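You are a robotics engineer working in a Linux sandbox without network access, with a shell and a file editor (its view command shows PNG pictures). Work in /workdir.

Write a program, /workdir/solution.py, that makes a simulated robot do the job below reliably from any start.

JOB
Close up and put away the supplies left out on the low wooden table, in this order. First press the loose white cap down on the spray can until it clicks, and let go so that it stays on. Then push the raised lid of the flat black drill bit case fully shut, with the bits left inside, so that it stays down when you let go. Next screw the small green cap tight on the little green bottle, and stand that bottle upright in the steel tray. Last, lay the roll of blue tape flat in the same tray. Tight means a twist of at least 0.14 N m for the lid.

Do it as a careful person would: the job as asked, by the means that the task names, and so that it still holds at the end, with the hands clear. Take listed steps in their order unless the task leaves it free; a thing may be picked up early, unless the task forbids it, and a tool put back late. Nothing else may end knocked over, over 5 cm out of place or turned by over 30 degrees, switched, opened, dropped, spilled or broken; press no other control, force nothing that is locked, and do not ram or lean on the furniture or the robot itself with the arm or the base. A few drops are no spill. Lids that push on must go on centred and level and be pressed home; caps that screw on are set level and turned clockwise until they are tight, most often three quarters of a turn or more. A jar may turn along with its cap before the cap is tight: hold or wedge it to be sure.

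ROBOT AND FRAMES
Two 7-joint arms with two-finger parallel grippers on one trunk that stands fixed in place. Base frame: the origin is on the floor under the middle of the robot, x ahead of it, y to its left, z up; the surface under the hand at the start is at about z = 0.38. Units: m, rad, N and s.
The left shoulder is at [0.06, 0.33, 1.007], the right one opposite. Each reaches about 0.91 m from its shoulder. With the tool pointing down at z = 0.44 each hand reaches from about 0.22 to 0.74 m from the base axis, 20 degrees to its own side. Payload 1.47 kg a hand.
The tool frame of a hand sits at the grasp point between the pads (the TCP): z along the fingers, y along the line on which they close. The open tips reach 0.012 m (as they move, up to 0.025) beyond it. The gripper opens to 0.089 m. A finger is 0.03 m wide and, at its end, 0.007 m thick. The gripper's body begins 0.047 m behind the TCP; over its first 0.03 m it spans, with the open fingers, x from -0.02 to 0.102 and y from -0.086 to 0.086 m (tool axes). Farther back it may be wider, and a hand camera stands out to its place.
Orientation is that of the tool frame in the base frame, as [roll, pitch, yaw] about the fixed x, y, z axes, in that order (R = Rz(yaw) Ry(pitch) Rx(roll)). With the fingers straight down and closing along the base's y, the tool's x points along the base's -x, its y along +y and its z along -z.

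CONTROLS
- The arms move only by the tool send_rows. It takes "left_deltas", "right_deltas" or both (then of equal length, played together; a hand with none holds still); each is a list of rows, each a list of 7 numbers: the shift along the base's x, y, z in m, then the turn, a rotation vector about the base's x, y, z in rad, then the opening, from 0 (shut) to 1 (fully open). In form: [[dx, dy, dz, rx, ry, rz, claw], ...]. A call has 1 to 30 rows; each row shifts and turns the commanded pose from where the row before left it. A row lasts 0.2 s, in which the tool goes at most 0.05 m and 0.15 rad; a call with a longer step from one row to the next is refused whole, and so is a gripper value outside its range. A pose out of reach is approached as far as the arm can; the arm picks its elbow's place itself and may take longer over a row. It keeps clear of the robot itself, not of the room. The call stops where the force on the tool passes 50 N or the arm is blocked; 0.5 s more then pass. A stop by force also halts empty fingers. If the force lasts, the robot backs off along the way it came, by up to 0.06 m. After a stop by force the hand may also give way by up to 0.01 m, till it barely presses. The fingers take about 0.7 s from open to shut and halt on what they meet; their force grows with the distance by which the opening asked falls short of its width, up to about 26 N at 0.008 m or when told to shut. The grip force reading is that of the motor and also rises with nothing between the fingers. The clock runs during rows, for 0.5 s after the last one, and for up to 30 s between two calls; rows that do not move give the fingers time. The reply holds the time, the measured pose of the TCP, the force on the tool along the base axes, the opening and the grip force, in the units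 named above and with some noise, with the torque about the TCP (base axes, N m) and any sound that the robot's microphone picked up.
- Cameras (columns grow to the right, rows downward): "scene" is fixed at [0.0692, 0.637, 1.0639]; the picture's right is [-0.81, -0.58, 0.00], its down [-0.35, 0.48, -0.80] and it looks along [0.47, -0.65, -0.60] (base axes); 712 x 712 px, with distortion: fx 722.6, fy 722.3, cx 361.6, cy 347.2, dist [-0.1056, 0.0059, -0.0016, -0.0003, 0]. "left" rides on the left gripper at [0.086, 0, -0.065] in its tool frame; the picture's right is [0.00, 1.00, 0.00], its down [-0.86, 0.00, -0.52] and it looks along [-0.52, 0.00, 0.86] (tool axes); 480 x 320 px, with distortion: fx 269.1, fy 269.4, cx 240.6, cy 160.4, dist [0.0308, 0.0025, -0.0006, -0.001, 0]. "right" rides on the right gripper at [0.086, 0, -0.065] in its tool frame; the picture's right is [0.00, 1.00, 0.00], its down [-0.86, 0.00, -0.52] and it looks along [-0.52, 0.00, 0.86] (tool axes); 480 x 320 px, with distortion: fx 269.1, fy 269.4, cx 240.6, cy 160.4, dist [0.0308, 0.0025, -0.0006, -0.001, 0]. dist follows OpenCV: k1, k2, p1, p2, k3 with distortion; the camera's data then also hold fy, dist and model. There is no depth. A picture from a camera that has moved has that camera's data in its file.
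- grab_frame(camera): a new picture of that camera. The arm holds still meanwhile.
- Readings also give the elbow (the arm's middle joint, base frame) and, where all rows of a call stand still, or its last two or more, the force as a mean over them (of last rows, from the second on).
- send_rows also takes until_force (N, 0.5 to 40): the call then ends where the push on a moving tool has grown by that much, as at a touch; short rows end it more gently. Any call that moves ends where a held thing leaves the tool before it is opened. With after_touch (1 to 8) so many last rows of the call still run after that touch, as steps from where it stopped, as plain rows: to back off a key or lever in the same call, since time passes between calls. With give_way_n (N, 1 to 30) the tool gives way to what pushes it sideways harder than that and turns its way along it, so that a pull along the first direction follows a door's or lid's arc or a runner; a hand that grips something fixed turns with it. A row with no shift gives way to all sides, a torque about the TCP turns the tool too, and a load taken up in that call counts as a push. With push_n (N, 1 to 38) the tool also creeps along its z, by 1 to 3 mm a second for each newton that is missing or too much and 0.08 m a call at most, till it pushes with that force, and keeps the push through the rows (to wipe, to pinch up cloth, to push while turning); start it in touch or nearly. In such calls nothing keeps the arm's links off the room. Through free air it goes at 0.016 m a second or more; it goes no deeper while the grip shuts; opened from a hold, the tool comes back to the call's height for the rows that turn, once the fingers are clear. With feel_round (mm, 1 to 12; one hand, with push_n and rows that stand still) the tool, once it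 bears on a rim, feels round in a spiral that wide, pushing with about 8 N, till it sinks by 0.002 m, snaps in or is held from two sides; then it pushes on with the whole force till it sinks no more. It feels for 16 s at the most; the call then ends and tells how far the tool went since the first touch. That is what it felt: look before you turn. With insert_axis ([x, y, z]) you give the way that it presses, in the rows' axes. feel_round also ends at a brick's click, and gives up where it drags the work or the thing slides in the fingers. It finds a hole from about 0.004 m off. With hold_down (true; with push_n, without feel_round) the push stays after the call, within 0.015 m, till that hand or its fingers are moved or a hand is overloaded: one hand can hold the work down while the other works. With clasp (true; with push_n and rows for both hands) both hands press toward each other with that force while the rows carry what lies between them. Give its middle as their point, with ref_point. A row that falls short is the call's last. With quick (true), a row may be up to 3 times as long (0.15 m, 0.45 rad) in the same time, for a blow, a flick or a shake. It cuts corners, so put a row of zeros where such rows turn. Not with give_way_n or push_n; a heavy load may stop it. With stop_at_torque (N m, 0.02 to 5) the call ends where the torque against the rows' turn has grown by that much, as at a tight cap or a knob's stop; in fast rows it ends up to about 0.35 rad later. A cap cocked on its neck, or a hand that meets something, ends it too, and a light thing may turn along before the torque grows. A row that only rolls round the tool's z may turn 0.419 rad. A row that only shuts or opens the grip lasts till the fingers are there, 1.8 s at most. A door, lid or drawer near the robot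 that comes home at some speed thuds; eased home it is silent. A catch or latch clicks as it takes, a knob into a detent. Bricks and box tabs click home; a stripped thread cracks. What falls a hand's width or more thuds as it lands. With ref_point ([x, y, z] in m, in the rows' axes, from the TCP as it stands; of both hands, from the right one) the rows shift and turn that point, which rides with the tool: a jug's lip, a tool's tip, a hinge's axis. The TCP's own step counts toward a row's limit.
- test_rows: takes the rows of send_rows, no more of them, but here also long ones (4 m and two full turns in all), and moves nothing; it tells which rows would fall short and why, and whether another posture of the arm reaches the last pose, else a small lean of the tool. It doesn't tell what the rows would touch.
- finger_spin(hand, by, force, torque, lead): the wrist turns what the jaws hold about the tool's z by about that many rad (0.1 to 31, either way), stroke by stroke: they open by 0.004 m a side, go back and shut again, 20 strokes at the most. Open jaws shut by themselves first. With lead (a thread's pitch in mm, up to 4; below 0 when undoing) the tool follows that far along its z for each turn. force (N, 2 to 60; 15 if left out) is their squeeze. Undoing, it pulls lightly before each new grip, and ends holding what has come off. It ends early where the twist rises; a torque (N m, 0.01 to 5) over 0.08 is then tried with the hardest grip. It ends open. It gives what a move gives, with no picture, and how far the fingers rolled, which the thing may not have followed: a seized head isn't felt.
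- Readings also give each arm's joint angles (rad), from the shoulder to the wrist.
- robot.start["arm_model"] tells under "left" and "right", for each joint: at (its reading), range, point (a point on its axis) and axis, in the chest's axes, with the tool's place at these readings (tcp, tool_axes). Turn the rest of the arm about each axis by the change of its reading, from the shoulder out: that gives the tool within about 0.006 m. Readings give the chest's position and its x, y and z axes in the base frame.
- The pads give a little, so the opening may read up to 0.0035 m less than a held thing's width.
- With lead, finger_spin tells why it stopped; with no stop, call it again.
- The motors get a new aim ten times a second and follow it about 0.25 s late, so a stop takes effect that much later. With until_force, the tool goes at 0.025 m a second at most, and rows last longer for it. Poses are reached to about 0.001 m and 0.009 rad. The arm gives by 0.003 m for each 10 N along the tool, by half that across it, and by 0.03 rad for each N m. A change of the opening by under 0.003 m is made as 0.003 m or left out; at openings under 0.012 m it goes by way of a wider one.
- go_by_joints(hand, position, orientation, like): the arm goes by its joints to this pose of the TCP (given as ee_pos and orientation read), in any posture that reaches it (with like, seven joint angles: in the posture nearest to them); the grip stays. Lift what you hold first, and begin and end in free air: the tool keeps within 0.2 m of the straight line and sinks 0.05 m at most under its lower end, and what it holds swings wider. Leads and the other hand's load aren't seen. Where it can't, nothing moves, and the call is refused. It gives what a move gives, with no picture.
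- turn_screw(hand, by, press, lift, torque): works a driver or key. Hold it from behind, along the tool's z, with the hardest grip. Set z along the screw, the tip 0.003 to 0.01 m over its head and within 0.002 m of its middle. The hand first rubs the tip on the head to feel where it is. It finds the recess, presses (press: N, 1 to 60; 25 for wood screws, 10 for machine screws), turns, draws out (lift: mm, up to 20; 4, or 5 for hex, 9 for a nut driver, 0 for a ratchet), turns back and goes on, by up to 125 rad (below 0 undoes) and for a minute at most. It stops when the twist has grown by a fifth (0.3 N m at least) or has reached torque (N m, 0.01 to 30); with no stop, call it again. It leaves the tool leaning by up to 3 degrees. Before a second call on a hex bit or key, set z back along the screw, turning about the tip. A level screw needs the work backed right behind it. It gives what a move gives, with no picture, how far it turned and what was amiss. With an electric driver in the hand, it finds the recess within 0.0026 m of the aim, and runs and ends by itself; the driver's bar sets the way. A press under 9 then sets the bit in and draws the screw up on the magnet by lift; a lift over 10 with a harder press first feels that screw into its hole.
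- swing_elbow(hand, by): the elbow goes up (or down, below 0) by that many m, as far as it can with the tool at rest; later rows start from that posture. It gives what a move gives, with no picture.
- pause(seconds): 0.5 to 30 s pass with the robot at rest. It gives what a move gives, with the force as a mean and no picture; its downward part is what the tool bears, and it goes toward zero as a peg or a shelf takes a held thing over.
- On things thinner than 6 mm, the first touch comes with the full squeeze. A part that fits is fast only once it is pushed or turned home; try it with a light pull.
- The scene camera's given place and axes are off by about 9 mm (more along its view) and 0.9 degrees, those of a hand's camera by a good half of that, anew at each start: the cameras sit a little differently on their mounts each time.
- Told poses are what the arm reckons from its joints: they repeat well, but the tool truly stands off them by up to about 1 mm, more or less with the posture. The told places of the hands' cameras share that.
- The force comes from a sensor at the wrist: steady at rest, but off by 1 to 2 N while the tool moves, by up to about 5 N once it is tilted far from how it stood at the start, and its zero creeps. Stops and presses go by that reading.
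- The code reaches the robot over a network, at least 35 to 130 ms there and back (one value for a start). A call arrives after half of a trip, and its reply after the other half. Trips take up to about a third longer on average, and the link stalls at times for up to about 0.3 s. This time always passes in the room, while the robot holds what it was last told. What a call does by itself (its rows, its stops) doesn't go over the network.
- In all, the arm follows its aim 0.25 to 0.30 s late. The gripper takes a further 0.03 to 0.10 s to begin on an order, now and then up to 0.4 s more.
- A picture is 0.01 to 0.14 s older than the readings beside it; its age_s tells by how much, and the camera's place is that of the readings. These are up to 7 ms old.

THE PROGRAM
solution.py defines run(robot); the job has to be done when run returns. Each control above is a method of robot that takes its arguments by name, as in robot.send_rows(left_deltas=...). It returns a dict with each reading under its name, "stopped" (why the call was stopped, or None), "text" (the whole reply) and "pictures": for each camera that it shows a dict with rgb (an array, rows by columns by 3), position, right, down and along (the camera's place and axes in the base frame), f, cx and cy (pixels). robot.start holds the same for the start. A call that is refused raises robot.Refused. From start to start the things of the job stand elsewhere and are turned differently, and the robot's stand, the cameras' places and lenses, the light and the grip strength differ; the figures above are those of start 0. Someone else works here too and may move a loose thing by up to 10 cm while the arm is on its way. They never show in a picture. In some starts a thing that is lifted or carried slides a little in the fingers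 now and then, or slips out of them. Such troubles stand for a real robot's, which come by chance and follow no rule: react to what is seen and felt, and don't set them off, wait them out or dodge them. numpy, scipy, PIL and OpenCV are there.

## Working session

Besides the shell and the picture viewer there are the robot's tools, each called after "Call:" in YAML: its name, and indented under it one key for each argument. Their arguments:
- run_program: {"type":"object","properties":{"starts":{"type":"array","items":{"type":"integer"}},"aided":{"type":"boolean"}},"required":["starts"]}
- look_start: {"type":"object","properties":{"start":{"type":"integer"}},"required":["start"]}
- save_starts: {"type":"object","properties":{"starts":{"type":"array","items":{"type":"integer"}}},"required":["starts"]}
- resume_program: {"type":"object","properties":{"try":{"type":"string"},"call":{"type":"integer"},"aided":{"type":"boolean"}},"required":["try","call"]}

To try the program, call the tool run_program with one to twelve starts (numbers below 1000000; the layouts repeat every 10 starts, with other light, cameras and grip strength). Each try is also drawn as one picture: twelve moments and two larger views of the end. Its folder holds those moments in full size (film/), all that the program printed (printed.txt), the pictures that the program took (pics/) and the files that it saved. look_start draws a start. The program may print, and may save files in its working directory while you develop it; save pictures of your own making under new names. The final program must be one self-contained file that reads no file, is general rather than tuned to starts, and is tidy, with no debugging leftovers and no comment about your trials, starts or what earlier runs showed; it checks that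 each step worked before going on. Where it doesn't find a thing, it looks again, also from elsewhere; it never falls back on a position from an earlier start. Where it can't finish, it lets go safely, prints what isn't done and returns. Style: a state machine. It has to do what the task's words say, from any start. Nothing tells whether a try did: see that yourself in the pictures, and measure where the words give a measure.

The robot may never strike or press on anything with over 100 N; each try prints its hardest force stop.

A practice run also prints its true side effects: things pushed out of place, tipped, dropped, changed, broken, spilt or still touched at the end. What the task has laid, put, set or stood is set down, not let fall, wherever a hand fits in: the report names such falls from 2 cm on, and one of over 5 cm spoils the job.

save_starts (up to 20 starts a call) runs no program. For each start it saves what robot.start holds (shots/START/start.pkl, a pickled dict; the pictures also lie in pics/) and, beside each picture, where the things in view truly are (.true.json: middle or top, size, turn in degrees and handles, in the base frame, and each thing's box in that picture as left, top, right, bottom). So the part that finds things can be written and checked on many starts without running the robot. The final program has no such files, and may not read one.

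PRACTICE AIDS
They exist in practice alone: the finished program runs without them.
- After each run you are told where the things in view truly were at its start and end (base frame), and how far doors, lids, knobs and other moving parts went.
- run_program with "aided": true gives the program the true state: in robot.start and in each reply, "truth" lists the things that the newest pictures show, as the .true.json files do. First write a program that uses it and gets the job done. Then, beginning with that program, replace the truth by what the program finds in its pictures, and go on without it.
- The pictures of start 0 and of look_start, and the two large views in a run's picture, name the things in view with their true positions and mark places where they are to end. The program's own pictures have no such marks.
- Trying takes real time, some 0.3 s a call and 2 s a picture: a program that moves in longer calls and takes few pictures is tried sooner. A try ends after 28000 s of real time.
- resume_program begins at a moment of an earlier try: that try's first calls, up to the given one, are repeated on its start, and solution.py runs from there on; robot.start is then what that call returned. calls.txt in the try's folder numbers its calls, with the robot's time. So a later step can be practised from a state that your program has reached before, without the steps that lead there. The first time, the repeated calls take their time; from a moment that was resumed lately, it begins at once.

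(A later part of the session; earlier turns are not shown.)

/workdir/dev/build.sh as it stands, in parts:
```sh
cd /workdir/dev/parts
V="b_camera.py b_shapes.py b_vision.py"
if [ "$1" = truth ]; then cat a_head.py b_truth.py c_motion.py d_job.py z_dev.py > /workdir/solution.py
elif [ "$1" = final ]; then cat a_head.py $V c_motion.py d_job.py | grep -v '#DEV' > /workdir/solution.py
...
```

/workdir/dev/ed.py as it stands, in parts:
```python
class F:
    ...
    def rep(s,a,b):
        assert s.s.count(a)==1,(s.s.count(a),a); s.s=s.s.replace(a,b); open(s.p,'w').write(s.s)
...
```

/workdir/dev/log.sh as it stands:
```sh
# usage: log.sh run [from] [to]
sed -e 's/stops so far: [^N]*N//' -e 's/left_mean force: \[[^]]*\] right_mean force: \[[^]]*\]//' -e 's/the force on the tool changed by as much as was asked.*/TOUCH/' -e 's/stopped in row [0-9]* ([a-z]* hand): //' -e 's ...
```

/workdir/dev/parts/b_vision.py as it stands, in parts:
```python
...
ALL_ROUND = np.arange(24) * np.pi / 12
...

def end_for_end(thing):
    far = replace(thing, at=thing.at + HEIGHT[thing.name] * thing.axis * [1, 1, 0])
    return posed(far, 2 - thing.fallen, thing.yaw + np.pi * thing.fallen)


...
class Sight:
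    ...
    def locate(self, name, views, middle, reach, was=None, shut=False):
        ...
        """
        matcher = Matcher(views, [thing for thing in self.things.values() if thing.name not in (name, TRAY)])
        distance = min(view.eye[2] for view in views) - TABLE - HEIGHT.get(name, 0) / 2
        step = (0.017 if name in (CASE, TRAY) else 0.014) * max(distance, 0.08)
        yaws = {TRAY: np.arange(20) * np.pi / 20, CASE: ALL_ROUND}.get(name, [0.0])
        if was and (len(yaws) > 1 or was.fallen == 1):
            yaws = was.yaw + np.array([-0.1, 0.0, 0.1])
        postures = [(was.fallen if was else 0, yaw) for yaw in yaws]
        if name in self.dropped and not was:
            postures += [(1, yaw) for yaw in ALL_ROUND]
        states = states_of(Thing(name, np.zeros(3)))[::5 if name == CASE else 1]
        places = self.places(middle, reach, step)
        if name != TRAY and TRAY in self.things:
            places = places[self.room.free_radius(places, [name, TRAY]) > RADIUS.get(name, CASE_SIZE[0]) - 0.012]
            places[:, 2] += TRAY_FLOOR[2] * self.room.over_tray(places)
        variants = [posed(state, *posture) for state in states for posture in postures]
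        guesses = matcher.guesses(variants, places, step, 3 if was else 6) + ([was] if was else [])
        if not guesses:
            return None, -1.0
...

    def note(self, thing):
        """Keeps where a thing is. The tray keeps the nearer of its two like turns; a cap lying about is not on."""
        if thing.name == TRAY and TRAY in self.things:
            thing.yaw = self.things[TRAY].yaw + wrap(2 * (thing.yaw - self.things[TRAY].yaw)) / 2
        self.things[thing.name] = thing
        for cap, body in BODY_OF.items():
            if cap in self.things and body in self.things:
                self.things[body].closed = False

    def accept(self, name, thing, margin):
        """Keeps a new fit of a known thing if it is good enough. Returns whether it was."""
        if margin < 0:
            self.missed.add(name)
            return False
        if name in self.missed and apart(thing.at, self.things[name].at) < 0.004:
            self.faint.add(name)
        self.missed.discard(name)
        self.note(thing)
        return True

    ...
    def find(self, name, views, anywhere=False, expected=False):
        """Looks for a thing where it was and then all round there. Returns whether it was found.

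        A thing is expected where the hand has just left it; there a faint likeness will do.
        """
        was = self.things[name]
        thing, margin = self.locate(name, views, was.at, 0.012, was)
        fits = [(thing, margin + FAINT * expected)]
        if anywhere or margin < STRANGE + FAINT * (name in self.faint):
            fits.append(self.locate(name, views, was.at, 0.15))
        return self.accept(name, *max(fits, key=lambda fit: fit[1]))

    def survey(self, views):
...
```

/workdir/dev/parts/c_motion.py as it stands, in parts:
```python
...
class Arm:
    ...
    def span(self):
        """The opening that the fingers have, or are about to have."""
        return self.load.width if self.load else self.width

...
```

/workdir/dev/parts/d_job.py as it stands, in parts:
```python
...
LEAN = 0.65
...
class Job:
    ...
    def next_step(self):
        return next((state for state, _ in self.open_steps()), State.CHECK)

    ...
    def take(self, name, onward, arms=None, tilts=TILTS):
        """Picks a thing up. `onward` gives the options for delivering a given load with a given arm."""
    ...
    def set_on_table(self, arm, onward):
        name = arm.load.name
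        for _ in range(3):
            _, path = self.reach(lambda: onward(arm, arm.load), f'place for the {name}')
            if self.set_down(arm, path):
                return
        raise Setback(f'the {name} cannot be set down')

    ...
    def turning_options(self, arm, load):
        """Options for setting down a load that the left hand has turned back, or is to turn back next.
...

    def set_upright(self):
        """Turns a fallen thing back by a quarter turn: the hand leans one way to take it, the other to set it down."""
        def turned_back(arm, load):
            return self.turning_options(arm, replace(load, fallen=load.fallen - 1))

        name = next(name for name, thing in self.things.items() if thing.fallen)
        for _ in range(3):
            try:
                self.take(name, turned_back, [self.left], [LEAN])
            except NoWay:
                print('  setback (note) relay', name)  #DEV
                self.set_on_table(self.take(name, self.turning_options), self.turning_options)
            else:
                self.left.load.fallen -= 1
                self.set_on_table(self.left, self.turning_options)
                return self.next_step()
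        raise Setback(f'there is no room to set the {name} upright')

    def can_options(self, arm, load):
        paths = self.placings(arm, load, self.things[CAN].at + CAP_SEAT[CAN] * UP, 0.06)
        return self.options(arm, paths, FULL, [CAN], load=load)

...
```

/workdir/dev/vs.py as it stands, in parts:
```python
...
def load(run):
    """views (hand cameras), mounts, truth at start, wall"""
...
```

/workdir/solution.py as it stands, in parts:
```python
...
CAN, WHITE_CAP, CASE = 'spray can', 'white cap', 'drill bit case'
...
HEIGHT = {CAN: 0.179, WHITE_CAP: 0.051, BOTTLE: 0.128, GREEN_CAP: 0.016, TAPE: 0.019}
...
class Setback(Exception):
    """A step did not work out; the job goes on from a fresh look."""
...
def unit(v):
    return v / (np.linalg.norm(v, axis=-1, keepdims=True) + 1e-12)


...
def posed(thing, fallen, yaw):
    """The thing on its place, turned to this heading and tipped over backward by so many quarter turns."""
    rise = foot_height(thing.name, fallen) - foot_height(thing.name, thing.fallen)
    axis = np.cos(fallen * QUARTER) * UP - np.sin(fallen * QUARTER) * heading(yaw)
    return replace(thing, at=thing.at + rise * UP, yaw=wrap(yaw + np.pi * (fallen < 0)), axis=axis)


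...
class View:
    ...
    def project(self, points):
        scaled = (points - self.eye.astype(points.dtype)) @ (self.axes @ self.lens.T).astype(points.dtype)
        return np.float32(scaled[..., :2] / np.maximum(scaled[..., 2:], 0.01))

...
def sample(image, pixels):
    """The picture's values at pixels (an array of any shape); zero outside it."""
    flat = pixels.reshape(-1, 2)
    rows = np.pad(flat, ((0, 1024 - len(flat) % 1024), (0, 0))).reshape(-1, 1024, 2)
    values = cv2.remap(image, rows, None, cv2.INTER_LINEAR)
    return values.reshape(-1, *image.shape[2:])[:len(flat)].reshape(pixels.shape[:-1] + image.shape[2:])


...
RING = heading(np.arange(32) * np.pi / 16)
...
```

```bash
cd /workdir/dev; cat > p68.py <<'EOF'
from ed import F
f=F('b_vision.py')
f.rep('''def end_for_end(thing):
    far = replace(thing, at=thing.at + HEIGHT[thing.name] * thing.axis * [1, 1, 0])
    return posed(far, 2 - thing.fallen, thing.yaw + np.pi * thing.fallen)
''','''def end_for_end(lying):
    return posed(replace(lying, at=lying.at + HEIGHT[lying.name] * lying.axis), 1, lying.yaw + np.pi)


def mouth_up(cap, views):
    """Whether a standing white cap shows its thin rim, a bright line, on top; None if the top is hardly seen."""
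    ring = np.float32(posed(cap, 2, 0.0).at + 0.0323 * RING)
    offsets, ridges = np.arange(-5, 5.1, 0.5, dtype=np.float32)[:, None], []
    for view in views:
        pixels = view.project(ring)
        normals = unit((np.roll(pixels, 1, 0) - np.roll(pixels, -1, 0))[:, ::-1] * np.float32([1, -1]))
        line = pixels[:, None] + offsets * normals[:, None]
        grey = sample(view.tints, line)[sample(view.clear * (1 - view.burnt), line).min(1) > 0.99, :, 0]
        ridges.extend((grey[:, 5:-5] - np.maximum(grey[:, :-10], grey[:, 10:])).max(1) > 0.04)
    print('    mouth', len(ridges), sum(ridges))  #DEV
    return np.mean(ridges) > 0.4 if len(ridges) > 15 else None
''')
f.rep('''            postures += [(1, yaw) for yaw in ALL_ROUND]
''','''            postures += [(1, yaw) for yaw in ALL_ROUND] + [(2, 0.0)] * (name == WHITE_CAP)
''')
f.rep('''        if name in self.dropped and not was:
            ways.append(end_for_end(best))
''','''        if best.fallen == 1 and not was:
            ways.append(end_for_end(best))
''')
f.rep('''    def note(self, thing):
''','''    def sided(self, thing, views, was):
        """A white cap that has been dropped may stand on either end. Where the views do not tell, it is as it was."""
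        if not thing or thing.name != WHITE_CAP or WHITE_CAP not in self.dropped or thing.fallen == 1:
            return thing
        inverted = mouth_up(thing, views)
        return posed(thing, 2 * bool(was and was.fallen == 2 if inverted is None else inverted), 0.0)

    def note(self, thing):
''')
f.rep('''        return self.accept(name, *max(fits, key=lambda fit: fit[1]))
''','''        thing, margin = max(fits, key=lambda fit: fit[1])
        return self.accept(name, self.sided(thing, views, was), margin)
''')
f.rep('''                self.note(thing)
            elif not capped:''','''                self.note(self.sided(thing, views, again and before[name]))
            elif not capped:''')
f=F('d_job.py')
f.span('''    def set_upright(self):''','''    def can_options(self''','''    def set_upright(self):
        """Turns a fallen thing back by quarter turns: the hand leans one way to take it, the other to set it down."""
        def turned_back(arm, load):
            return self.turning_options(arm, replace(load, fallen=load.fallen - 1))

        name = next(name for name, thing in self.things.items() if thing.fallen)
        for _ in range(6):
            try:
                arm = self.take(name, turned_back, [self.left], [LEAN])
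                arm.load.fallen -= 1
            except NoWay:
                print('  setback (note) relay', name)  #DEV
                arm = self.take(name, self.turning_options)
            self.set_on_table(arm, self.turning_options)
            if not self.things[name].fallen:
                return self.next_step()
        raise Setback(f'the {name} cannot be set upright')

''')
EOF
python3 p68.py; grep -n "def set_upright" -A24 parts/d_job.py; sh build.sh vision; cat parts/z_resume.py >> ../solution.py; sed -n 1,140p parts/c_motion.py
```

```text
489:    def set_upright(self):
490-        """Turns a fallen thing back by quarter turns: the hand leans one way to take it, the other to set it down."""
491-        def turned_back(arm, load):
492-            return self.turning_options(arm, replace(load, fallen=load.fallen - 1))
493-
494-        name = next(name for name, thing in self.things.items() if thing.fallen)
495-        for _ in range(6):
496-            try:
497-                arm = self.take(name, turned_back, [self.left], [LEAN])
498-                arm.load.fallen -= 1
499-            except NoWay:
500-                print('  setback (note) relay', name)  #DEV
501-                arm = self.take(name, self.turning_options)
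502-            self.set_on_table(arm, self.turning_options)
503-            if not self.things[name].fallen:
504-                return self.next_step()
505-        raise Setback(f'the {name} cannot be set upright')
506-
507-    def can_options(self, arm, load):
508-        paths = self.placings(arm, load, self.things[CAN].at + CAP_SEAT[CAN] * UP, 0.06)
509-        return self.options(arm, paths, FULL, [CAN], load=load)
510-
511-    def fetch_white_cap(self):
512-        self.fetch(WHITE_CAP, self.can_options)
513-        return State.FIT_WHITE_CAP


# ---------------------------------------------------------------- room and reach

def hand_spheres(width):
    """The hand as spheres [x, y, z, radius] in its tool frame."""
    tip, pad = tip_length(width), width / 2
    half = [(x, pad + 0.0035, tip - z, 0.004) for x in (-0.011, 0, 0.011) for z in (0.004, 0.013, 0.022)]
    half += [(x, pad + 0.007, tip - z, 0.008) for x in (-0.007, 0.007) for z in (0.034, 0.047)]
    knuckle = 0.043 + 0.35 * width
    half += [(0, (pad + knuckle) / 2, tip - 0.056, 0.014), (0, knuckle, tip - 0.064, 0.015),
             (0, 0.036, -0.068, 0.023), (0, 0.022, -0.098, 0.036), (-0.039, 0.005, -0.093, 0.019)]
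    middle = [(0, 0, -0.069, 0.023), (-0.039, 0, -0.108, 0.021), (0.095, 0, -0.078, 0.028),
              (0.06, 0, -0.105, 0.014)] + [(0, 0, -z, 0.048) for z in (0.14, 0.18, 0.22, 0.26)]
    half = np.array(half)
    return np.concatenate([half, half * [1, -1, 1, 1], middle])


def wrist_centre(side, poses):
    along = tool_axes(poses)[..., 2]
    on_axis = poses[..., :3] - 0.247 * along
    inward = SHOULDER[side] - on_axis
    return on_axis + 0.076 * unit(inward - along * np.sum(inward * along, -1, keepdims=True))


def spheres_at(side, poses, width, load=None):
    """Middles and radii of the spheres that make up hand, load and wrist in these poses."""
    hand = np.concatenate([hand_spheres(width), load.spheres()]) if load else hand_spheres(width)
    wrist = wrist_centre(side, poses)
    bulge = wrist + 0.05 * heading(bearing(side, wrist) + OUTWARD[side] * np.pi / 2)
    points = poses[..., None, :3] + hand[:, :3] @ np.swapaxes(tool_axes(poses), -1, -2)
    return np.concatenate([points, np.stack([wrist, bulge], -2)], -2), np.append(hand[:, 3], [0.055, 0.05])


def bearing(side, points):
    """The heading from a shoulder to these points."""
    way = np.asarray(points)[..., :3] - SHOULDER[side]
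    return np.arctan2(way[..., 1], way[..., 0])


def raised(side, x, y, tilt=0.0):
    """Poses high over the table, with the hand's camera turned toward the robot's middle."""
    point = np.stack(np.broadcast_arrays(x, y, 0.76 if tilt else 0.78), -1)
    return pose_of(point, bearing(side, point) + OUTWARD[side] * 0.55, tilt)


def reach_cost(side, poses):
    """Grows as the arm nears its full stretch; infinite beyond it or beyond the wrist's turn."""
    spare = 0.642 - np.linalg.norm(wrist_centre(side, poses) - SHOULDER[side], axis=-1)
    twist = OUTWARD[side] * (poses[..., 3] - bearing(side, poses))
    cost = 0.012 / (np.clip(spare, 0, 0.07) + 0.006) + 0.8 * np.clip(-twist, 0, None)
    return np.where((spare > 0) & (twist > -0.65) & (twist < 6.0), cost, np.inf)


@dataclass
class Block:
    """An upright box with rounded corners; with a wall thickness, only its sides."""
    middle: np.ndarray
    half: tuple
    yaw: float = 0.0
    corner: float = 0.0
    wall: float = 0.0

    def distance(self, points):
        q = np.abs((points - self.middle) @ turned(self.yaw)) - self.half
        x, y, z = q[..., 0] + self.corner, q[..., 1] + self.corner, q[..., 2]
        side = np.hypot(np.maximum(x, 0), np.maximum(y, 0)) + np.minimum(np.maximum(x, y), 0) - self.corner
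        if self.wall:
            side = np.abs(side + self.wall / 2) - self.wall / 2
        return np.hypot(np.maximum(side, 0), np.maximum(z, 0)) + np.minimum(np.maximum(side, z), 0)


def post(at, radius, height):
    return Block(at + UP * height / 2, (radius, radius, height / 2), corner=radius)


def blocks_of(thing):
    name, at = thing.name, thing.at
    if name == TRAY:
        x, y, z = TRAY_RIM
        return [Block(at + UP * z / 2, (x, y, z / 2), thing.yaw, 0.02, x - TRAY_FLOOR[0])]
    if name == CASE:
        x, y, z = CASE_SIZE
        swing = -np.cos(thing.lid) * heading(thing.yaw) + np.sin(thing.lid) * UP
        hinge = at + x * heading(thing.yaw) + z * UP
        lid = [Block(hinge + swing * part, (0.007, y, 0.007), thing.yaw) for part in (0.015, 0.035, 0.055)]
        return [Block(at + UP * 0.013, (x, y, 0.013), thing.yaw)] + (lid if thing.lid > 0.2 else [])
    if thing.fallen:
        radius, half = RADIUS[name], HEIGHT[name] / 2
        return [Block(at + half * thing.axis, (max(radius, half), radius, radius), thing.yaw)]
    if name == BOTTLE:
        return [post(at, RADIUS[name], 0.095), post(at, RADIUS[GREEN_CAP], 0.134 if thing.closed else HEIGHT[name])]
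    return [post(at, RADIUS[name], CAP_SEAT[CAN] + HEIGHT[WHITE_CAP] if thing.closed else HEIGHT[name])]


@dataclass
class Load:
    """A thing in a hand: the middle of its foot in the tool frame, and the tilt that keeps it upright.

    It is taken and set down `fallen` quarter turns from upright: toward the camera, or away from it below 0.
    """
    name: str
    width: float
    foot: np.ndarray
    level: float
    closed: bool = False
    fallen: int = 0

    @property
    def release(self):
        """The opening that lets it go. The bottle, which a touch would tip, gets all the room."""
        return FULL if self.name == BOTTLE else 2 * RADIUS[self.name] + 0.007

    def held(self, arm):
        """The thing as that arm now holds it."""
        axis = arm.axes @ tool_axes(pose_of(UP, 0.0, self.level))[2]
        squeeze = self.width / (2 * RADIUS[WHITE_CAP]) if self.name == WHITE_CAP else 1.0
        at = arm.pose[:3] + arm.axes @ self.foot
        return Thing(self.name, at, arm.pose[3], axis, closed=self.closed, squeeze=squeeze)

    def spheres(self):
        rim = (RADIUS[self.name] - 0.003) * heading(np.arange(12) * np.pi / 6)
        levels = np.linspace(0.003, min(HEIGHT[self.name], 0.09) - 0.003, 3)
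        points = np.concatenate([rim + UP * level for level in levels] + [[UP * levels[0]]])
        points = self.foot + points @ tool_axes(pose_of(UP, 0.0, self.level))
        return np.column_stack([points, np.full(len(points), 0.003)])

    def pose_at(self, point, yaw):
        """The hand's pose in which the thing rests with its foot at this point."""
        pose = pose_of(point, yaw, self.level + self.fallen * QUARTER)
        return moved(pose, -tool_axes(pose) @ self.foot)


def grasp_of(name, tilt, closed=False, fallen=0):
    """How a thing comes to lie in a hand that takes it from above with this tilt."""
    (height, depth), width, floor, corner = (FALLEN_GRASP if fallen else GRASP)[name], 2 * RADIUS[name], 0.0, 0.015
    if name == BOTTLE and not fallen:
        # On the closed bottle the fingertips go well past the cap's lower rim, where they could catch.
        width, floor, corner = (2 * RADIUS[GREEN_CAP], BOTTLE_SHOULDER, 0.008) if closed else (2 * NECK, COLLAR, 0.008)
    level = tilt - fallen * QUARTER
```

Call:
resume_program:
  try: "053_start410"
  call: 65
  aided: true

```text
start 410: the program ran to its end; ended at 257 s after 93 calls; force stops 0; side effects: spray paint/cap is still touched; picture: runs/055_start410/film.png
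truly, at the start (base frame, m): spray can middle [0.383, -0.396, 0.469], turned 67.0 degrees; drill bit case lid middle [0.545, 0.01, 0.428], turned to 100.0 degrees (shut 0.0, open 120.0); empty oil bottle middle [0.7, 0.169, 0.444], turned -156.0 degrees; bolt dish top [0.311, 0.009, 0.384], turned -5.0 degrees; insulating tape middle [0.409, 0.137, 0.389], turned -175.0 degrees; lid middle [0.28, -0.17, 0.406], turned -90.0 degrees; lid middle [0.57, 0.25, 0.388], turned -90.0 degrees; job sheet middle [0.556, 0.135, 0.381], its own corners [[0.511, 0.214, 0.38], [0.466, 0.119, 0.381], [0.6, 0.057, 0.38], [0.645, 0.152, 0.38]], 100% lying open; drill bit case middle [0.51, 0.01, 0.39], turned -90.0 degrees; drill bit middle [0.524, 0.01, 0.387], turned -90.0 degrees; drill bit middle [0.51, 0.015, 0.387], turned -90.0 degrees; drill bit middle [0.496, 0.02, 0.387], turned -90.0 degrees
truly, at the end (base frame, m): spray can middle [0.383, -0.396, 0.469], turned 67.0 degrees; drill bit case lid middle [0.545, 0.01, 0.428], turned to 100.0 degrees (shut 0.0, open 120.0); empty oil bottle middle [0.7, 0.169, 0.444], turned -156.0 degrees; lid middle [0.519, 0.264, 0.466], turned 176.0 degrees; lid middle [0.57, 0.25, 0.388], turned -90.0 degrees; job sheet middle [0.556, 0.135, 0.381], its own corners [[0.511, 0.214, 0.38], [0.466, 0.119, 0.381], [0.6, 0.057, 0.38], [0.645, 0.152, 0.38]], 100% lying open; drill bit middle [0.496, 0.02, 0.387], turned -90.0 degrees; drill bit middle [0.51, 0.015, 0.387], turned -90.0 degrees; drill bit middle [0.524, 0.01, 0.387], turned -90.0 degrees; drill bit case middle [0.51, 0.01, 0.39], turned -90.0 degrees; parts tray middle [0.311, 0.009, 0.392], turned -5.0 degrees
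truly, parts that move: drill bit case lid turns from 0 (shut) to 120 (open) degrees: 100 at the start, 100 to 100 on the way, 100 at the end; seat lock hook slides from 0 (shut) to 12 (open) mm: -0 at the start, -0 to -0 on the way, -0 at the end
```

```bash
cd /workdir/dev; sh log.sh 055_start410 49 | cut -c1-230
```

```text
49 SEE tray reach 0.65 [0.3103 0.009  0.38  ] yaw -0.08  [0.62] err [-0.7 -0. ]
50 SEE spray can reach 0.65 [ 0.3828 -0.3954  0.38  ]   [0.61 1.   0.69] err [-0.2  0.6]
51 SEE bottle reach 0.65 [0.6992 0.1692 0.38  ]   [0.71 1.   0.63] err [-0.8  0.2]
52 SEE drill bit case reach 0.65 [0.5097 0.0105 0.38  ] yaw -0.00  [0.79 0.41 0.33 0.28 0.39 0.43 1.   0.5  0.49 0.33 0.28 0.3  0.25 0.21 0.03] err [-0.3  0.5]
53 SEE tape reach 0.65 [0.4086 0.1369 0.38  ]   [0.85] err [-0.4 -0.1]
54 SEE green cap reach 0.65 [0.5691 0.2498 0.38  ]   [0.78] err [-0.9 -0.2]
55 SEE white cap reach 0.65 [ 0.3852 -0.0911  0.431 ]   [0.63] err [0.2 1.9]
56 mouth 169 141
57 bolts [ 0.8185 16.207 ] [[-0.046,-0.044],[-0.039999999999999994,-0.019999999999999976],[0.0020000000000000434,0.028000000000000067]]
58 set upright
59 try left cost 11.74 [ 0.3869 -0.0866  0.4119  4.35    0.65  ]
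60 l 194.0 [0.3878,0.0432,0.6738] yaw -2.81 tilt 0.49 F [0.2,0.2,-0.2] Tz -0.01 o 0.089 q [0.1,0.8,0.5,2.1,0.0,0.7,0.8]
61 l 196.3 [0.3868,-0.0847,0.6387] yaw -1.94 tilt 0.65 F [0.1,-0.2,0.2] Tz -0.03 o 0.089 q [0.1,1.0,0.7,2.1,0.5,0.1,1.2]
62 l 197.7 [0.3868,-0.0851,0.4809] yaw -1.94 tilt 0.65 F [0.5,0.1,0.3] Tz -0.05 o 0.089 q [0.1,1.5,0.6,1.7,0.4,0.1,1.0]
63 look 10
64 SEE white cap reach 0.012 [ 0.3851 -0.0933  0.431 ]   [0.68] err [ 0.1 -0.3]
65 mouth 32 20
66 l 200.0 [0.3876,-0.0873,0.4459] yaw -1.94 tilt 0.65 F [0.3,-0.1,0.0] Tz -0.04 o 0.089 q [0.2,1.6,0.6,1.6,0.4,0.1,1.0]
67 look 11
68 SEE white cap reach 0.008 [ 0.3849 -0.0943  0.431 ]   [0.65] err [-0.1 -1.3]
69 l 202.4 [0.3864,-0.0888,0.4101] yaw -1.94 tilt 0.65 F [0.5,0.1,0.0] Tz -0.06 o 0.089 q [0.2,1.7,0.6,1.4,0.4,0.1,1.0]
70 look 12
71 SEE white cap reach 0.008 [ 0.385  -0.0951  0.431 ]   [0.3] err [-0.  -2.1]
72 l 203.4 [0.3869,-0.0889,0.4106] yaw -1.94 tilt 0.65 F [0.5,0.2,0.3] Tz -0.05 o 0.089 q [0.2,1.7,0.6,1.4,0.4,0.1,1.0]
73 l 204.2 [0.3868,-0.09,0.4116] yaw -1.94 tilt 0.65 F [0.3,0.0,0.2] Tz -0.03 o 0.089 q [0.2,1.7,0.6,1.4,0.4,0.1,1.0]
74 l 206.1 [0.3869,-0.09,0.412] yaw -1.94 tilt 0.65 F [0.3,0.1,0.5] Tz -0.04 o 0.0589 q [0.2,1.7,0.6,1.4,0.4,0.1,1.0]
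75 look 13
76 HELD white cap 0.21 [-2.5  0.2  0. ] lean 0.00 true [ -1.1  -0.3 -50.5] tilt 180
77 l 207.8 [0.3868,-0.0899,0.4363] yaw -1.94 tilt 0.65 F [0.4,-0.1,0.2] Tz -0.05 o 0.0589 q [0.2,1.6,0.6,1.5,0.4,0.1,1.0]
78 look 14
79 HELD white cap 0.31 [-0.   0.2  2.2] lean 0.00 true [  1.4  -0.4 -50.8] tilt 180
80 try left cost 2.89 [ 0.4961  0.2635  0.4161  2.1    -0.9208]
81 try left cost 3.53 [ 0.4839  0.2604  0.4161  1.5    -0.9208]
82 try left cost 4.11 [ 0.4928  0.1926  0.4161  1.2    -0.9208]
83 try left cost 7.90 [ 0.4435  0.1972  0.4161  1.5    -0.9208]
84 try left cost 10.36 [ 0.5247  0.2154  0.4161  2.1    -0.9208]
85 try left cost 26.95 [ 0.4843  0.2054  0.4161  1.8    -0.9208]
86 try left cost 27.00 [ 0.5474  0.1649  0.4161  1.8    -0.9208]
87 try left cost 27.10 [ 0.3806 -0.1215  0.4161  1.2    -0.9208]
88 try left cost 27.12 [ 0.325  -0.1156  0.4161  1.2    -0.9208]
89 try left cost 27.30 [ 0.2849 -0.1201  0.4161  0.9    -0.9208]
90 setback (note) unwind place for the white cap
91 l 225.7 [0.3887,0.301,0.6932] yaw 1.71 tilt 0.16 F [0.3,0.2,-0.5] Tz 0.01 o 0.0582 q [-0.1,0.3,0.2,2.6,-0.8,0.3,-0.6]
92 l 227.9 [0.3904,0.4312,0.7794] yaw 0.84 tilt 0.01 F [0.4,0.1,-0.3] Tz -0.01 o 0.0582 q [-0.8,-0.0,0.5,2.7,0.0,0.4,-2.6]
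93 l 229.5 [0.4198,0.3309,0.7588] yaw 0.54 tilt 0.20 F [0.2,0.4,-0.3] Tz 0.0 o 0.0582 q [-0.7,0.2,0.6,2.5,-0.1,0.6,-2.6]
94 r 230.9 [0.4197,-0.2196,0.7598] yaw -0.26 tilt 0.20 F [0.2,-0.1,-1.0] Tz 0.01 o 0.089 q [-0.3,0.3,0.5,2.4,-0.0,0.7,-2.6]
95 r 233.7 [0.3916,-0.3186,0.7807] yaw -0.52 tilt 0.01 F [0.0,0.0,-0.4] Tz 0.01 o 0.089 q [-0.4,-0.1,0.4,2.7,0.1,0.4,-2.6]
96 try left cost 2.80 [ 0.4961  0.2635  0.4161  2.1    -0.9208]
97 try left cost 3.30 [ 0.4839  0.2604  0.4161  1.5    -0.9208]
98 l 237.8 [0.4848,0.261,0.4449] yaw 1.50 tilt 0.01 F [0.4,0.4,-0.4] Tz 0.0 o 0.0582 q [0.2,1.3,-0.0,1.9,-0.0,-0.1,-1.5]
99 l 240.2 [0.4874,0.2608,0.4481] yaw 1.49 tilt 0.73 F [0.7,0.4,0.0] Tz -0.08 o 0.0579 q [-0.8,1.6,0.6,1.7,-0.2,0.4,-2.1] the left forearm leant on something,up to 25 N the arm was blocked (forearm on something ou
100 setback: the left arm did not get through: the arm was blocked (forearm on something outside); the commanded pose is now the measured one
101 recover
102 r 241.0 [0.3915,-0.319,0.7804] yaw -0.52 tilt 0.01 F [0.3,0.1,-0.7] Tz 0.01 o 0.089 q [-0.4,-0.1,0.4,2.7,0.1,0.4,-2.6] the left forearm leant on something,up to 16 N
103 try left cost 1.32 [ 0.4704  0.2393  0.4161  1.5    -0.9208]
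104 l 242.0 [0.4937,0.2601,0.4533] yaw 1.48 tilt 0.74 F [0.7,0.0,-0.2] Tz -0.07 o 0.0579 q [-0.8,1.6,0.6,1.7,-0.2,0.4,-2.1] the left forearm leant on something,up to 48 N hardest press of base,trunk or arm so far: 
105 setback: the left arm did not get through: the arm was blocked (forearm on something outside); the commanded pose is now the measured one
106 recover
107 r 243.6 [0.3902,-0.3196,0.7803] yaw -0.52 tilt 0.01 F [0.0,0.4,-1.0] Tz 0.01 o 0.089 q [-0.4,-0.1,0.4,2.8,0.1,0.4,-2.6] the left forearm leant on something,up to 6 N hardest press of base,trunk or arm so far: 4
108 try left cost 1.32 [ 0.4704  0.2393  0.4161  1.5    -0.9208]
109 l 244.7 [0.5,0.258,0.459] yaw 1.48 tilt 0.76 F [0.2,0.2,-0.1] Tz -0.01 o 0.0579 q [-0.8,1.6,0.6,1.7,-0.2,0.4,-2.1] the left forearm leant on something,up to 47 N hardest press of base,trunk or arm so far: 47 N 
110 setback: the left arm did not get through: the arm was blocked (forearm on something outside); the commanded pose is now the measured one
111 recover
112 r 245.5 [0.3903,-0.3198,0.7804] yaw -0.52 tilt 0.01 F [0.0,0.2,-0.8] Tz 0.0 o 0.089 q [-0.4,-0.1,0.4,2.8,0.1,0.4,-2.6] the left forearm leant on something,up to 17 N hardest press of base,trunk or arm so far: 4
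113 try left cost 1.32 [ 0.4704  0.2393  0.4161  1.5    -0.9208]
114 l 246.6 [0.5033,0.2577,0.463] yaw 1.48 tilt 0.77 F [0.2,0.4,-0.2] Tz -0.02 o 0.0579 q [-0.8,1.6,0.6,1.7,-0.2,0.4,-2.1] the left forearm leant on something,up to 50 N hardest press of base,trunk or arm so far: 5
115 setback: the left arm did not get through: the arm was blocked (forearm on something outside); the commanded pose is now the measured one
116 recover
117 r 247.3 [0.3903,-0.3197,0.7804] yaw -0.52 tilt 0.01 F [0.1,0.3,-0.8] Tz 0.0 o 0.089 q [-0.4,-0.1,0.4,2.8,0.1,0.4,-2.6] the left forearm leant on something,up to 14 N hardest press of base,trunk or arm so far: 5
118 try left cost 1.32 [ 0.4704  0.2393  0.4161  1.5    -0.9208]
119 l 248.4 [0.5099,0.2568,0.4688] yaw 1.48 tilt 0.78 F [0.6,0.6,-0.4] Tz -0.06 o 0.0579 q [-0.9,1.6,0.6,1.7,-0.2,0.4,-2.1] the left forearm leant on something,up to 66 N hardest press of base,trunk or arm so far: 
120 setback: the left arm did not get through: the arm was blocked (forearm on something outside); the commanded pose is now the measured one
121 recover
122 r 249.2 [0.3902,-0.3199,0.7804] yaw -0.52 tilt 0.01 F [0.1,-0.1,-0.9] Tz 0.0 o 0.089 q [-0.4,-0.1,0.4,2.8,0.1,0.4,-2.6] the left forearm leant on something,up to 26 N hardest press of base,trunk or arm so far: 
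123 try left cost 1.32 [ 0.4704  0.2393  0.4161  1.5    -0.9208]
124 l 250.3 [0.512,0.2576,0.4704] yaw 1.48 tilt 0.79 F [0.4,-0.2,0.1] Tz -0.05 o 0.0579 q [-0.9,1.6,0.7,1.7,-0.2,0.4,-2.1] the left forearm leant on something,up to 44 N hardest press of base,trunk or arm so far: 6
125 setback: the left arm did not get through: the arm was blocked (forearm on something outside); the commanded pose is now the measured one
126 recover
127 r 251.2 [0.3903,-0.3198,0.7805] yaw -0.52 tilt 0.01 F [0.1,0.0,-0.8] Tz 0.01 o 0.089 q [-0.4,-0.1,0.4,2.8,0.1,0.4,-2.6] the left forearm leant on something,up to 13 N hardest press of base,trunk or arm so far: 
128 try left cost 1.32 [ 0.4704  0.2393  0.4161  1.5    -0.9208]
129 l 252.3 [0.5116,0.2579,0.4711] yaw 1.48 tilt 0.80 F [0.6,0.0,0.0] Tz -0.08 o 0.0579 q [-0.9,1.6,0.7,1.7,-0.2,0.5,-2.1] the left forearm leant on something,up to 49 N hardest press of base,trunk or arm so far: 6
130 setback: the left arm did not get through: the arm was blocked (forearm on something outside); the commanded pose is now the measured one
131 recover
132 r 253.1 [0.3903,-0.3198,0.7804] yaw -0.52 tilt 0.01 F [0.5,0.1,-0.7] Tz 0.01 o 0.089 q [-0.4,-0.1,0.4,2.8,0.1,0.4,-2.6] the left forearm leant on something,up to 14 N hardest press of base,trunk or arm so far: 
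133 try left cost 1.32 [ 0.4704  0.2393  0.4161  1.5    -0.9208]
134 l 254.2 [0.5131,0.2587,0.4726] yaw 1.48 tilt 0.81 F [0.7,0.1,-0.1] Tz -0.08 o 0.0579 q [-0.9,1.6,0.7,1.7,-0.2,0.5,-2.1] the left forearm leant on something,up to 51 N hardest press of base,trunk or arm so far: 
135 setback: the left arm did not get through: the arm was blocked (forearm on something outside); the commanded pose is now the measured one
136 give up
137 r 255.0 [0.3903,-0.3198,0.7804] yaw -0.52 tilt 0.01 F [0.3,0.3,-0.7] Tz 0.0 o 0.089 q [-0.4,-0.1,0.4,2.8,0.1,0.4,-2.6] the left forearm leant on something,up to 13 N hardest press of base,trunk or arm so far: 6
138 try left cost 1.32 [ 0.4704  0.2393  0.4161  1.5    -0.9208]
139 l 256.1 [0.5162,0.2604,0.4742] yaw 1.48 tilt 0.81 F [0.5,0.2,0.1] Tz -0.06 o 0.0579 q [-0.9,1.6,0.7,1.6,-0.2,0.5,-2.1] the left forearm leant on something,up to 53 N hardest press of base,trunk or arm so far: 6
140 setback: the left arm did not get through: the arm was blocked (forearm on something outside); the commanded pose is now the measured one
141 l 257.3 [0.5191,0.2671,0.4682] yaw 1.49 tilt 0.80 F [0.4,0.3,-0.3] Tz -0.04 o 0.0579 q [-0.8,1.6,0.7,1.6,-0.2,0.5,-2.1] the left forearm leant on something,up to 52 N hardest press of base,trunk or arm so far: 
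142 setback: the left arm did not get through: the arm was blocked (forearm on something outside); the commanded pose is now the measured one
143 not done: the white cap is not on the can
144 not done: the white cap is not pressed home
145 not done: the drill bit case is not shut
146 not done: the green cap is not tight on the bottle
147 not done: the bottle does not stand in the tray
148 not done: the tape does not lie in the tray
```

View /workdir/runs/055_start410/film.png

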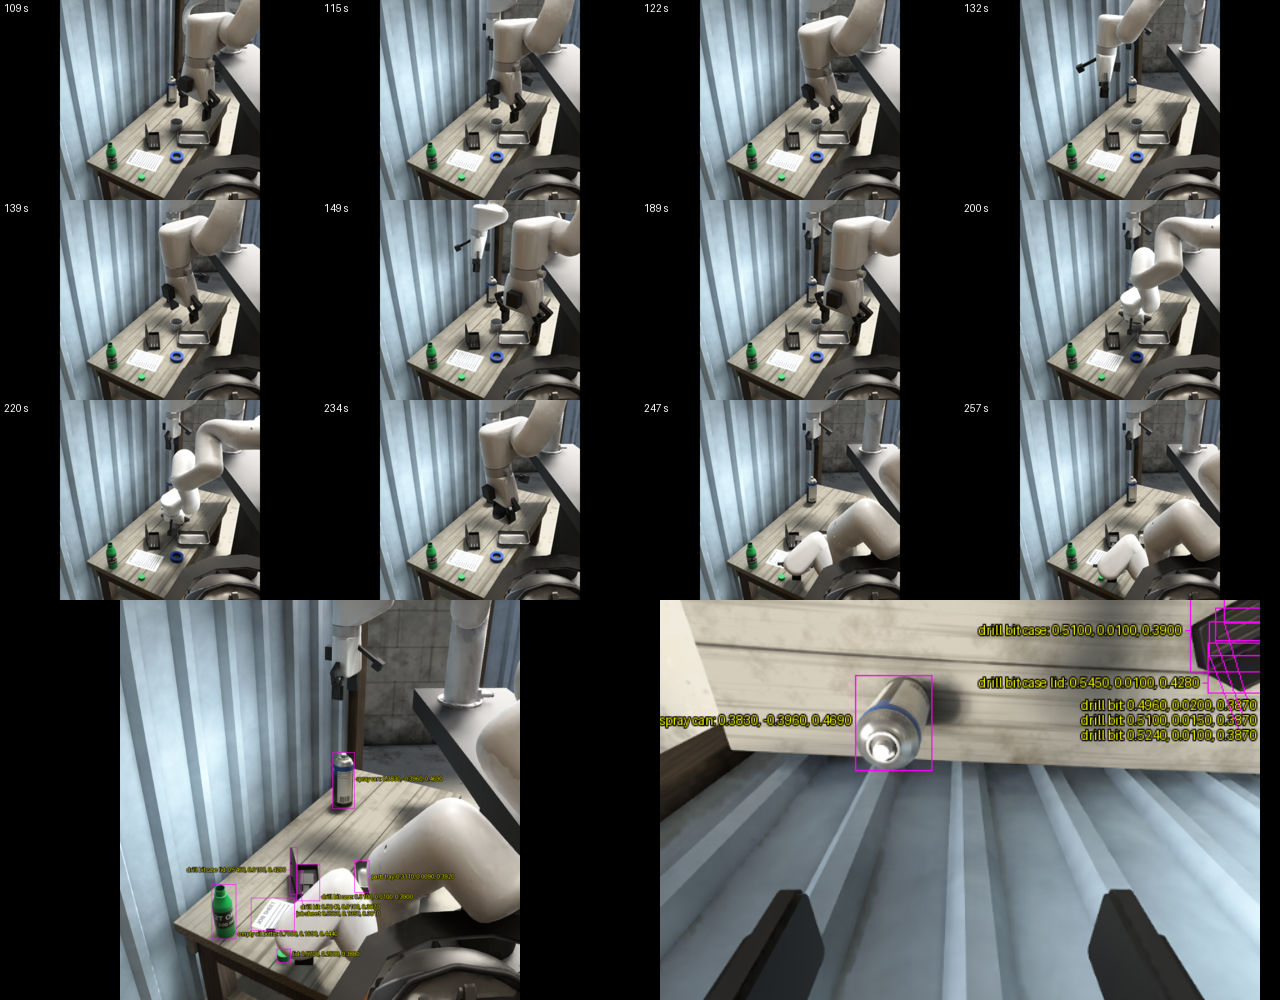

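```bash
cd /workdir/dev; sed -n 140,480p parts/c_motion.py
```

```text
    level = tilt - fallen * QUARTER
    height = max(height, floor + 0.003 + (tip_length(width) - depth) * np.cos(level) + corner * abs(np.sin(level)))
    return Load(name, width, depth * UP - height * tool_axes(pose_of(UP, 0.0, level))[2], level, closed, fallen)


class Room:
    """What is known to stand where, what has been felt to be shut, and how far a hand would keep from things."""

    def __init__(self):
        self.things = {}
        self.felt_shut = collections.defaultdict(bool)
        self.wall = None
        self.bolts = []
        self.footprints = []
        self.parking = {}

    def blocks(self, skip=()):
        found = [Block(np.array([0.0, 0.0, 0.71]), (0.15, 0.46, 0.03))]
        if self.wall:
            yaw, offset = self.wall
            found.append(Block(heading(yaw) * (offset + 0.5), (0.5, 3.0, 3.0), yaw))
        for name, thing in self.things.items():
            if name not in skip:
                found += blocks_of(thing)
        if TRAY in self.things:
            tray = self.things[TRAY]
            for a, b in self.bolts:
                middle = tray.at + turned(tray.yaw) @ (a + b) / 2
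                found.append(Block(middle, (apart(a, b) / 2 + 0.007, 0.01, 0.008), tray.yaw, 0.006))
        return found

    def gaps(self, side, poses, width, skip=(), load=None, more=()):
        """For each pose, the gap that hand, wrist and load leave to each block."""
        points, radii = spheres_at(side, poses, width, load)
        skip = (*skip, load.name) if load else skip
        return np.stack([(block.distance(points) - radii).min(-1) for block in [*self.blocks(skip), *more]], -1)

    def parked(self, *skip):
        """The room that parked hands take up."""
        return [post(pose[:3] - 0.025 * heading(pose[3]) - 0.17 * UP, 0.095, 0.5)
                for side, pose in self.parking.items() if side not in skip]

    def cost(self, side, paths, width, skip=(), load=None):
        """How cramped each path (an array of poses) is; infinite where it cannot be taken."""
        cost = reach_cost(side, paths).max(-1)
        able = np.isfinite(cost)
        gaps = self.gaps(side, paths[able], width, skip, load, self.parked(side, *skip)).min(-2)
        cramp = 0.02 / (np.clip(gaps, 0, 0.06) + 0.002) - 0.02 / 0.062
        cost[able] += np.where(gaps > 0.0005, cramp, np.inf).sum(-1)
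        return cost

    def spots(self, spacing):
        """Places that are surely on the table: things have stood farther out, both along the wall and across."""
        axes = turned(self.wall[0])
        corners = np.array(self.footprints) @ axes
        low, high = corners.min(0), corners.max(0)
        return grid(np.arange(low[0], high[0], spacing), np.arange(low[1], high[1], spacing), [TABLE]) @ axes.T

    def free_radius(self, places, skip=()):
        """How far the nearest thing is from each place on the table."""
        blocks = [Block(b.middle, b.half, b.yaw, b.corner) for b in self.blocks(skip)]
        return np.min([block.distance(places + UP * 0.01) for block in blocks], 0)

    def over_tray(self, places, margin=0.0):
        tray = self.things[TRAY]
        return (np.abs((places - tray.at) @ turned(tray.yaw))[..., :2] < np.subtract(TRAY_FLOOR[:2], margin)).all(-1)

    def in_tray(self, name):
        return bool(self.over_tray(self.things[name].at, RADIUS[name] - 0.006))


def sampled(path, spacing=0.02):
    """Poses all along the straight legs of a path."""
    poses = [path[0]]
    for a, b in zip(path, path[1:]):
        steps = int(max(np.linalg.norm((b - a)[:3]), 0.12 * np.abs(b - a)[3:].max()) / spacing) + 1
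        poses += list(np.linspace(a, b, steps + 1)[1:])
    return np.array(poses)


# ---------------------------------------------------------------- arms

LINK_RADIUS = 0.052


class Link:
    """The robot, with its latest readings."""

    def __init__(self, robot):
        self.robot = robot
        self.reply = robot.start

    def call(self, control, **arguments):
        try:
            self.reply = getattr(self.robot, control)(**arguments)
        except self.robot.Refused as refusal:
            raise Setback(f'{control} was refused: {refusal}') from refusal
        trace(self, control, arguments)  #DEV
        return self.reply

    @property
    def snapped(self):
        """Whether the last call was heard to snap something home."""
        return any(word in self.reply['text'] for word in ('snap', 'click'))

    def fits(self, rows):
        """Whether the arms could follow these rows (by side) from where they are."""
        length = max(map(len, rows.values()))
        deltas = {f'{side}_deltas': own + [[0.0] * 6 + own[-1][6:]] * (length - len(own)) for side, own in rows.items()}
        try:
            text = self.robot.test_rows(**deltas)['text']
        except self.robot.Refused:
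            print('      test refused')  #DEV
            return False
        if 'fall short' in text: print('      test:', text[:170].replace('\n', ' | '))  #DEV
        return 'fall short' not in text


def link_gap(own, others):
    return np.linalg.norm(own[..., None, :] - others, axis=-1).min((-1, -2)) - 2 * LINK_RADIUS


class Chain:
    """An arm's joints. Like the robot, it follows a path with the least motion of the joints."""

    def __init__(self, side, model, chest):
        self.side = side
        self.rest, self.limits = np.array(model['at']), np.array(model['range']).T
        self.points, self.axes = np.add(model['point'], chest), unit(np.array(model['axis']))
        self.tcp, self.tool = np.add(model['tcp'], chest), np.array(model['tool_axes']).T

    def forward(self, joints):
        """The TCP, the tool's axes, and a point on each joint's axis with its direction."""
        turn, shift, points, axes = np.eye(3), np.zeros(3), [], []
        turns = Rotation.from_rotvec((joints - self.rest)[:, None] * self.axes).as_matrix()
        for point, axis, own in zip(self.points, self.axes, turns):
            points.append(turn @ point + shift)
            axes.append(turn @ axis)
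            shift, turn = shift + turn @ (point - own @ point), turn @ own
        return turn @ self.tcp + shift, turn @ self.tool, np.array(points), np.array(axes)

    def links(self, joints):
        """Middles of the spheres that make up the arm; its elbow and its wrist bulge outward."""
        tcp, tool, points, axes = self.forward(joints)
        line = np.linspace(points[4] - axes[4] * ((points[4] - points[3]) @ axes[4]), points[4], 5)
        bulges = np.concatenate([np.outer([0.07, 0.06, 0.06, 0.04], axes[3]), np.outer([0.035, 0.06], axes[5])])
        outer = np.concatenate([points[3:4], line]) + OUTWARD[self.side] * bulges
        return np.concatenate([points[2:4], line, outer, tcp - np.outer([0.247, 0.17], tool[:, 2])])

    def swung(self, joints, pose, third):
        """The joints at the same pose with the elbow swung round till the third joint reads so."""
        joints = joints.copy()
        for value in np.repeat(np.linspace(joints[2], third, 5), 4):
            joints[2] = value
            joints += np.clip(self.step(joints, pose, np.arange(7) != 2), -0.3, 0.3)
        return joints

    def straight(self, pose):
        """The joints at a raised pose with the elbow up and the wrist unwound."""
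        out, ahead = OUTWARD[self.side], bearing(self.side, pose)
        rough = np.array([-out * ahead - 0.3, 0.3, 0.5, 2.4, -0.1, 0.7, out * (pose[3] - ahead) - 3.0])
        return self.swung(rough, pose, 0.5)

    def slanted(self, pose, third):
        """The right arm's joints at a pose that points well forward, with the wrist turned over."""
        return self.swung(np.array([bearing(self.side, pose) + 0.3, 0.8, third, 2.2, -2.3, 0.5, 0.0]), pose, third)

    def margins(self, joints):
        return np.minimum(joints - self.limits[0], self.limits[1] - joints)

    def step(self, joints, pose, free=np.ones(7)):
        """The least change of the free joints that brings the tool toward a pose."""
        tcp, tool, points, axes = self.forward(joints)
        error = np.append(pose[:3] - tcp, 0.3 * Rotation.from_matrix(tool_axes(pose) @ tool.T).as_rotvec())
        jacobian = free[:, None] * np.hstack([np.cross(axes, tcp - points), 0.3 * axes])
        return jacobian @ np.linalg.solve(jacobian.T @ jacobian + 1e-4 * np.eye(6), error)

    def follow(self, joints, poses, margin):
        """The joints at each pose of a path; None if one of them comes too near its end."""
        needed, trail = np.minimum(margin, self.margins(joints) - 0.02), [joints]
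        for pose in poses:
            trail.append(trail[-1] + self.step(trail[-1], pose))
            if (self.margins(trail[-1]) < needed).any() or np.abs(trail[-1] - trail[-2]).max() > 0.6:
                return None
        return np.array(trail)


class Arm:
    """One arm. Rows count from the pose last commanded, so that pose is kept as `aim`."""

    def __init__(self, link, side):
        self.link, self.side = link, side
        self.width = FULL
        self.load = None
        self.aim, self.aim_axes = np.zeros(5), None
        self.chain = Chain(side, link.reply['arm_model'][side], link.reply['chest position'])
        self.aim_at_reading()
        self.start = self.pose
        self.home = raised(side, 0.42, OUTWARD[side] * 0.16, -0.2)

    def read(self, name):
        return np.array(self.link.reply[f'{self.side}_{name}'], float)

    @property
    def axes(self):
        return Rotation.from_euler('xyz', self.read('orientation')).as_matrix()

    @property
    def joints(self):
        return self.read('joint angles')

    @property
    def pose(self):
        axes = self.axes
        yaw = self.aim[3] + wrap(np.arctan2(-axes[0, 1], axes[1, 1]) - self.aim[3])
        return pose_of(self.read('ee_pos'), yaw, np.arctan2(axes[:, 2] @ heading(yaw), -axes[2, 2]))

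    @property
    def span(self):
        """The opening that the fingers have, or are about to have."""
        return self.load.width if self.load else self.width

    @property
    def foot(self):
        """Where the middle of the load's foot is."""
        return self.load.held(self).at

    def aim_at_reading(self):
        self.aim, self.aim_axes = self.pose, self.axes

    def gap_to(self, other, poses):
        """How far this hand would be from the other hand in each of these poses."""
        points, radii = spheres_at(self.side, poses, self.span, self.load)
        others, other_radii = (part[:-2] for part in spheres_at(other.side, other.pose, other.read('opening')))
        return (np.linalg.norm(points[..., None, :] - others, axis=-1) - radii[:, None] - other_radii).min((-1, -2))

    def trail(self, joints, path, room, margin=0.08, gap=0.015):
        """The joints and links along a path, if the joints have room and the links keep clear of everything."""
        trail = self.chain.follow(joints, sampled(path, 0.01), margin)
        if trail is None:
            return None, None
        links = np.array([self.chain.links(joints) for joints in trail[::3]])
        gaps = np.array([block.distance(links[:, :-2]).min(-1) - LINK_RADIUS for block in room.blocks()])
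        return (trail, links) if (gaps.min(1) > np.minimum(gap, gaps[:, 0] - 0.003)).all() else (None, None)

    def gap_by_joints(self, joints, room):
        """How near arm and hand come to anything while the joints go straight between these and those at home."""
        trail, hand = np.linspace(self.chain.straight(self.home), joints, 12), hand_spheres(FULL)
        points = np.array([np.concatenate([tcp + hand[:, :3] @ tool.T, self.chain.links(step)])
                           for step, (tcp, tool, _, _) in zip(trail, map(self.chain.forward, trail))])
        radii = np.pad(hand[:, 3], (0, points.shape[1] - len(hand)), constant_values=LINK_RADIUS)
        return min((block.distance(points) - radii).min() for block in room.blocks() + room.parked(self.side))

    def take_up(self, pose, joints):
        """Takes up a pose in free air, in the posture that these joints give."""
        if np.abs(joints - self.joints).max() > 0.2:
            print('    take up', self.joints, joints)  #DEV
            self.link.call('go_by_joints', hand=self.side, position=pose[:3].tolist(), like=joints.tolist(),
                           orientation=Rotation.from_matrix(tool_axes(pose)).as_euler('xyz').tolist())
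            self.aim = pose
            self.aim_at_reading()
            if self.link.reply['stopped']:
                raise Setback(f'the {self.side} arm did not get through: {self.link.reply["stopped"]}')
        self.go(pose)

    def straighten(self):
        self.take_up(self.home, self.chain.straight(self.home))

    def swing(self, third):
        pose = self.aim
        for value in np.linspace(self.joints[2], third, 3)[1:]:
            self.take_up(pose, self.chain.swung(self.joints, pose, value))

    def steps(self, path, step, turn):
        """A path cut into one pose for each row."""
        poses = [self.aim]
        for goal in path:
            change = goal - poses[-1]
            count = int(max(np.linalg.norm(change[:3]) / step, np.hypot(*change[3:]) / turn)) + 1
            poses += list(np.linspace(poses[-1], goal, count + 1)[1:])
        return np.array(poses[1:])

    def rows(self, poses):
        shifts = np.diff(poses[:, :3], axis=0, prepend=[self.aim[:3]])
        axes = np.concatenate([[self.aim_axes], tool_axes(poses)])
        spins = Rotation.from_matrix(axes[1:] @ np.swapaxes(axes[:-1], 1, 2)).as_rotvec()
        return np.column_stack([shifts, spins, np.full(len(poses), self.width / FULL)]).tolist()

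    def long_rows(self, path):
        return self.rows(self.steps(path, 0.3, 1.2))

    def send(self, poses, **options):
        """Plays one row for each pose. Returns whether one of the options' stops ended them early."""
        for first in range(0, len(poses), 24):
            part = poses[first:first + 24]
            reply = self.link.call('send_rows', **{f'{self.side}_deltas': self.rows(part)}, **options)
            fell_short = 'out of reach' in reply['text']
            if reply['stopped'] and "row's line" in reply['stopped']:
                line = sampled([self.aim, *part], 0.0002)
                self.aim = line[np.argmin(np.linalg.norm(line[:, :3] - self.read('ee_pos'), axis=1))]
                self.aim_axes = tool_axes(self.aim)
            elif reply['stopped'] or fell_short:
                self.aim_at_reading()
            else:
                self.aim, self.aim_axes = part[-1], tool_axes(part[-1])
            if self.load and self.read('opening') < 0.6 * self.load.width:
                name, self.load = self.load.name, None
                raise Setback(f'the {name} slipped from the fingers')
            if fell_short or reply['stopped'] and (not options or 'blocked' in reply['stopped']):
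                raise Setback(f'the {self.side} arm did not get through: {reply["stopped"] or "out of reach"}')
            if reply['stopped']:
                return True
        return False

    def go(self, *path):
        """Moves along the legs of a path, coming to rest at each corner."""
        for goal in path:
            if np.abs(goal - self.aim).max() > 0.0002:
                self.send(self.steps([goal], 0.025 if self.load else 0.04, 0.115))

    def settle(self, goal):
        """Goes to a pose in free air and makes up for what the arm is off by."""
        self.go(goal)
        if np.linalg.norm((goal - self.pose)[:3]) > 0.0015:
            self.aim = self.aim + 0.7 * (self.pose - self.aim) * [1, 1, 1, 0, 0]
            self.go(goal)

    def feel(self, *path, force=3.5):
        """Moves slowly along a path. Returns whether something was touched on the way."""
        return self.send(self.steps(path, 0.005, 0.1), until_force=force)

    def nudge(self, up=0.0, yaw=0.0, rows=1, **options):
        """Changes the commanded pose, whatever holds the tool back from it."""
        return self.send(np.linspace(self.aim, moved(self.aim, up=up, yaw=yaw), rows + 1)[1:], **options)

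    def grip(self, width):
        self.load, self.width = None, float(min(width, FULL))
        self.nudge()
        return float(self.read('opening'))
```

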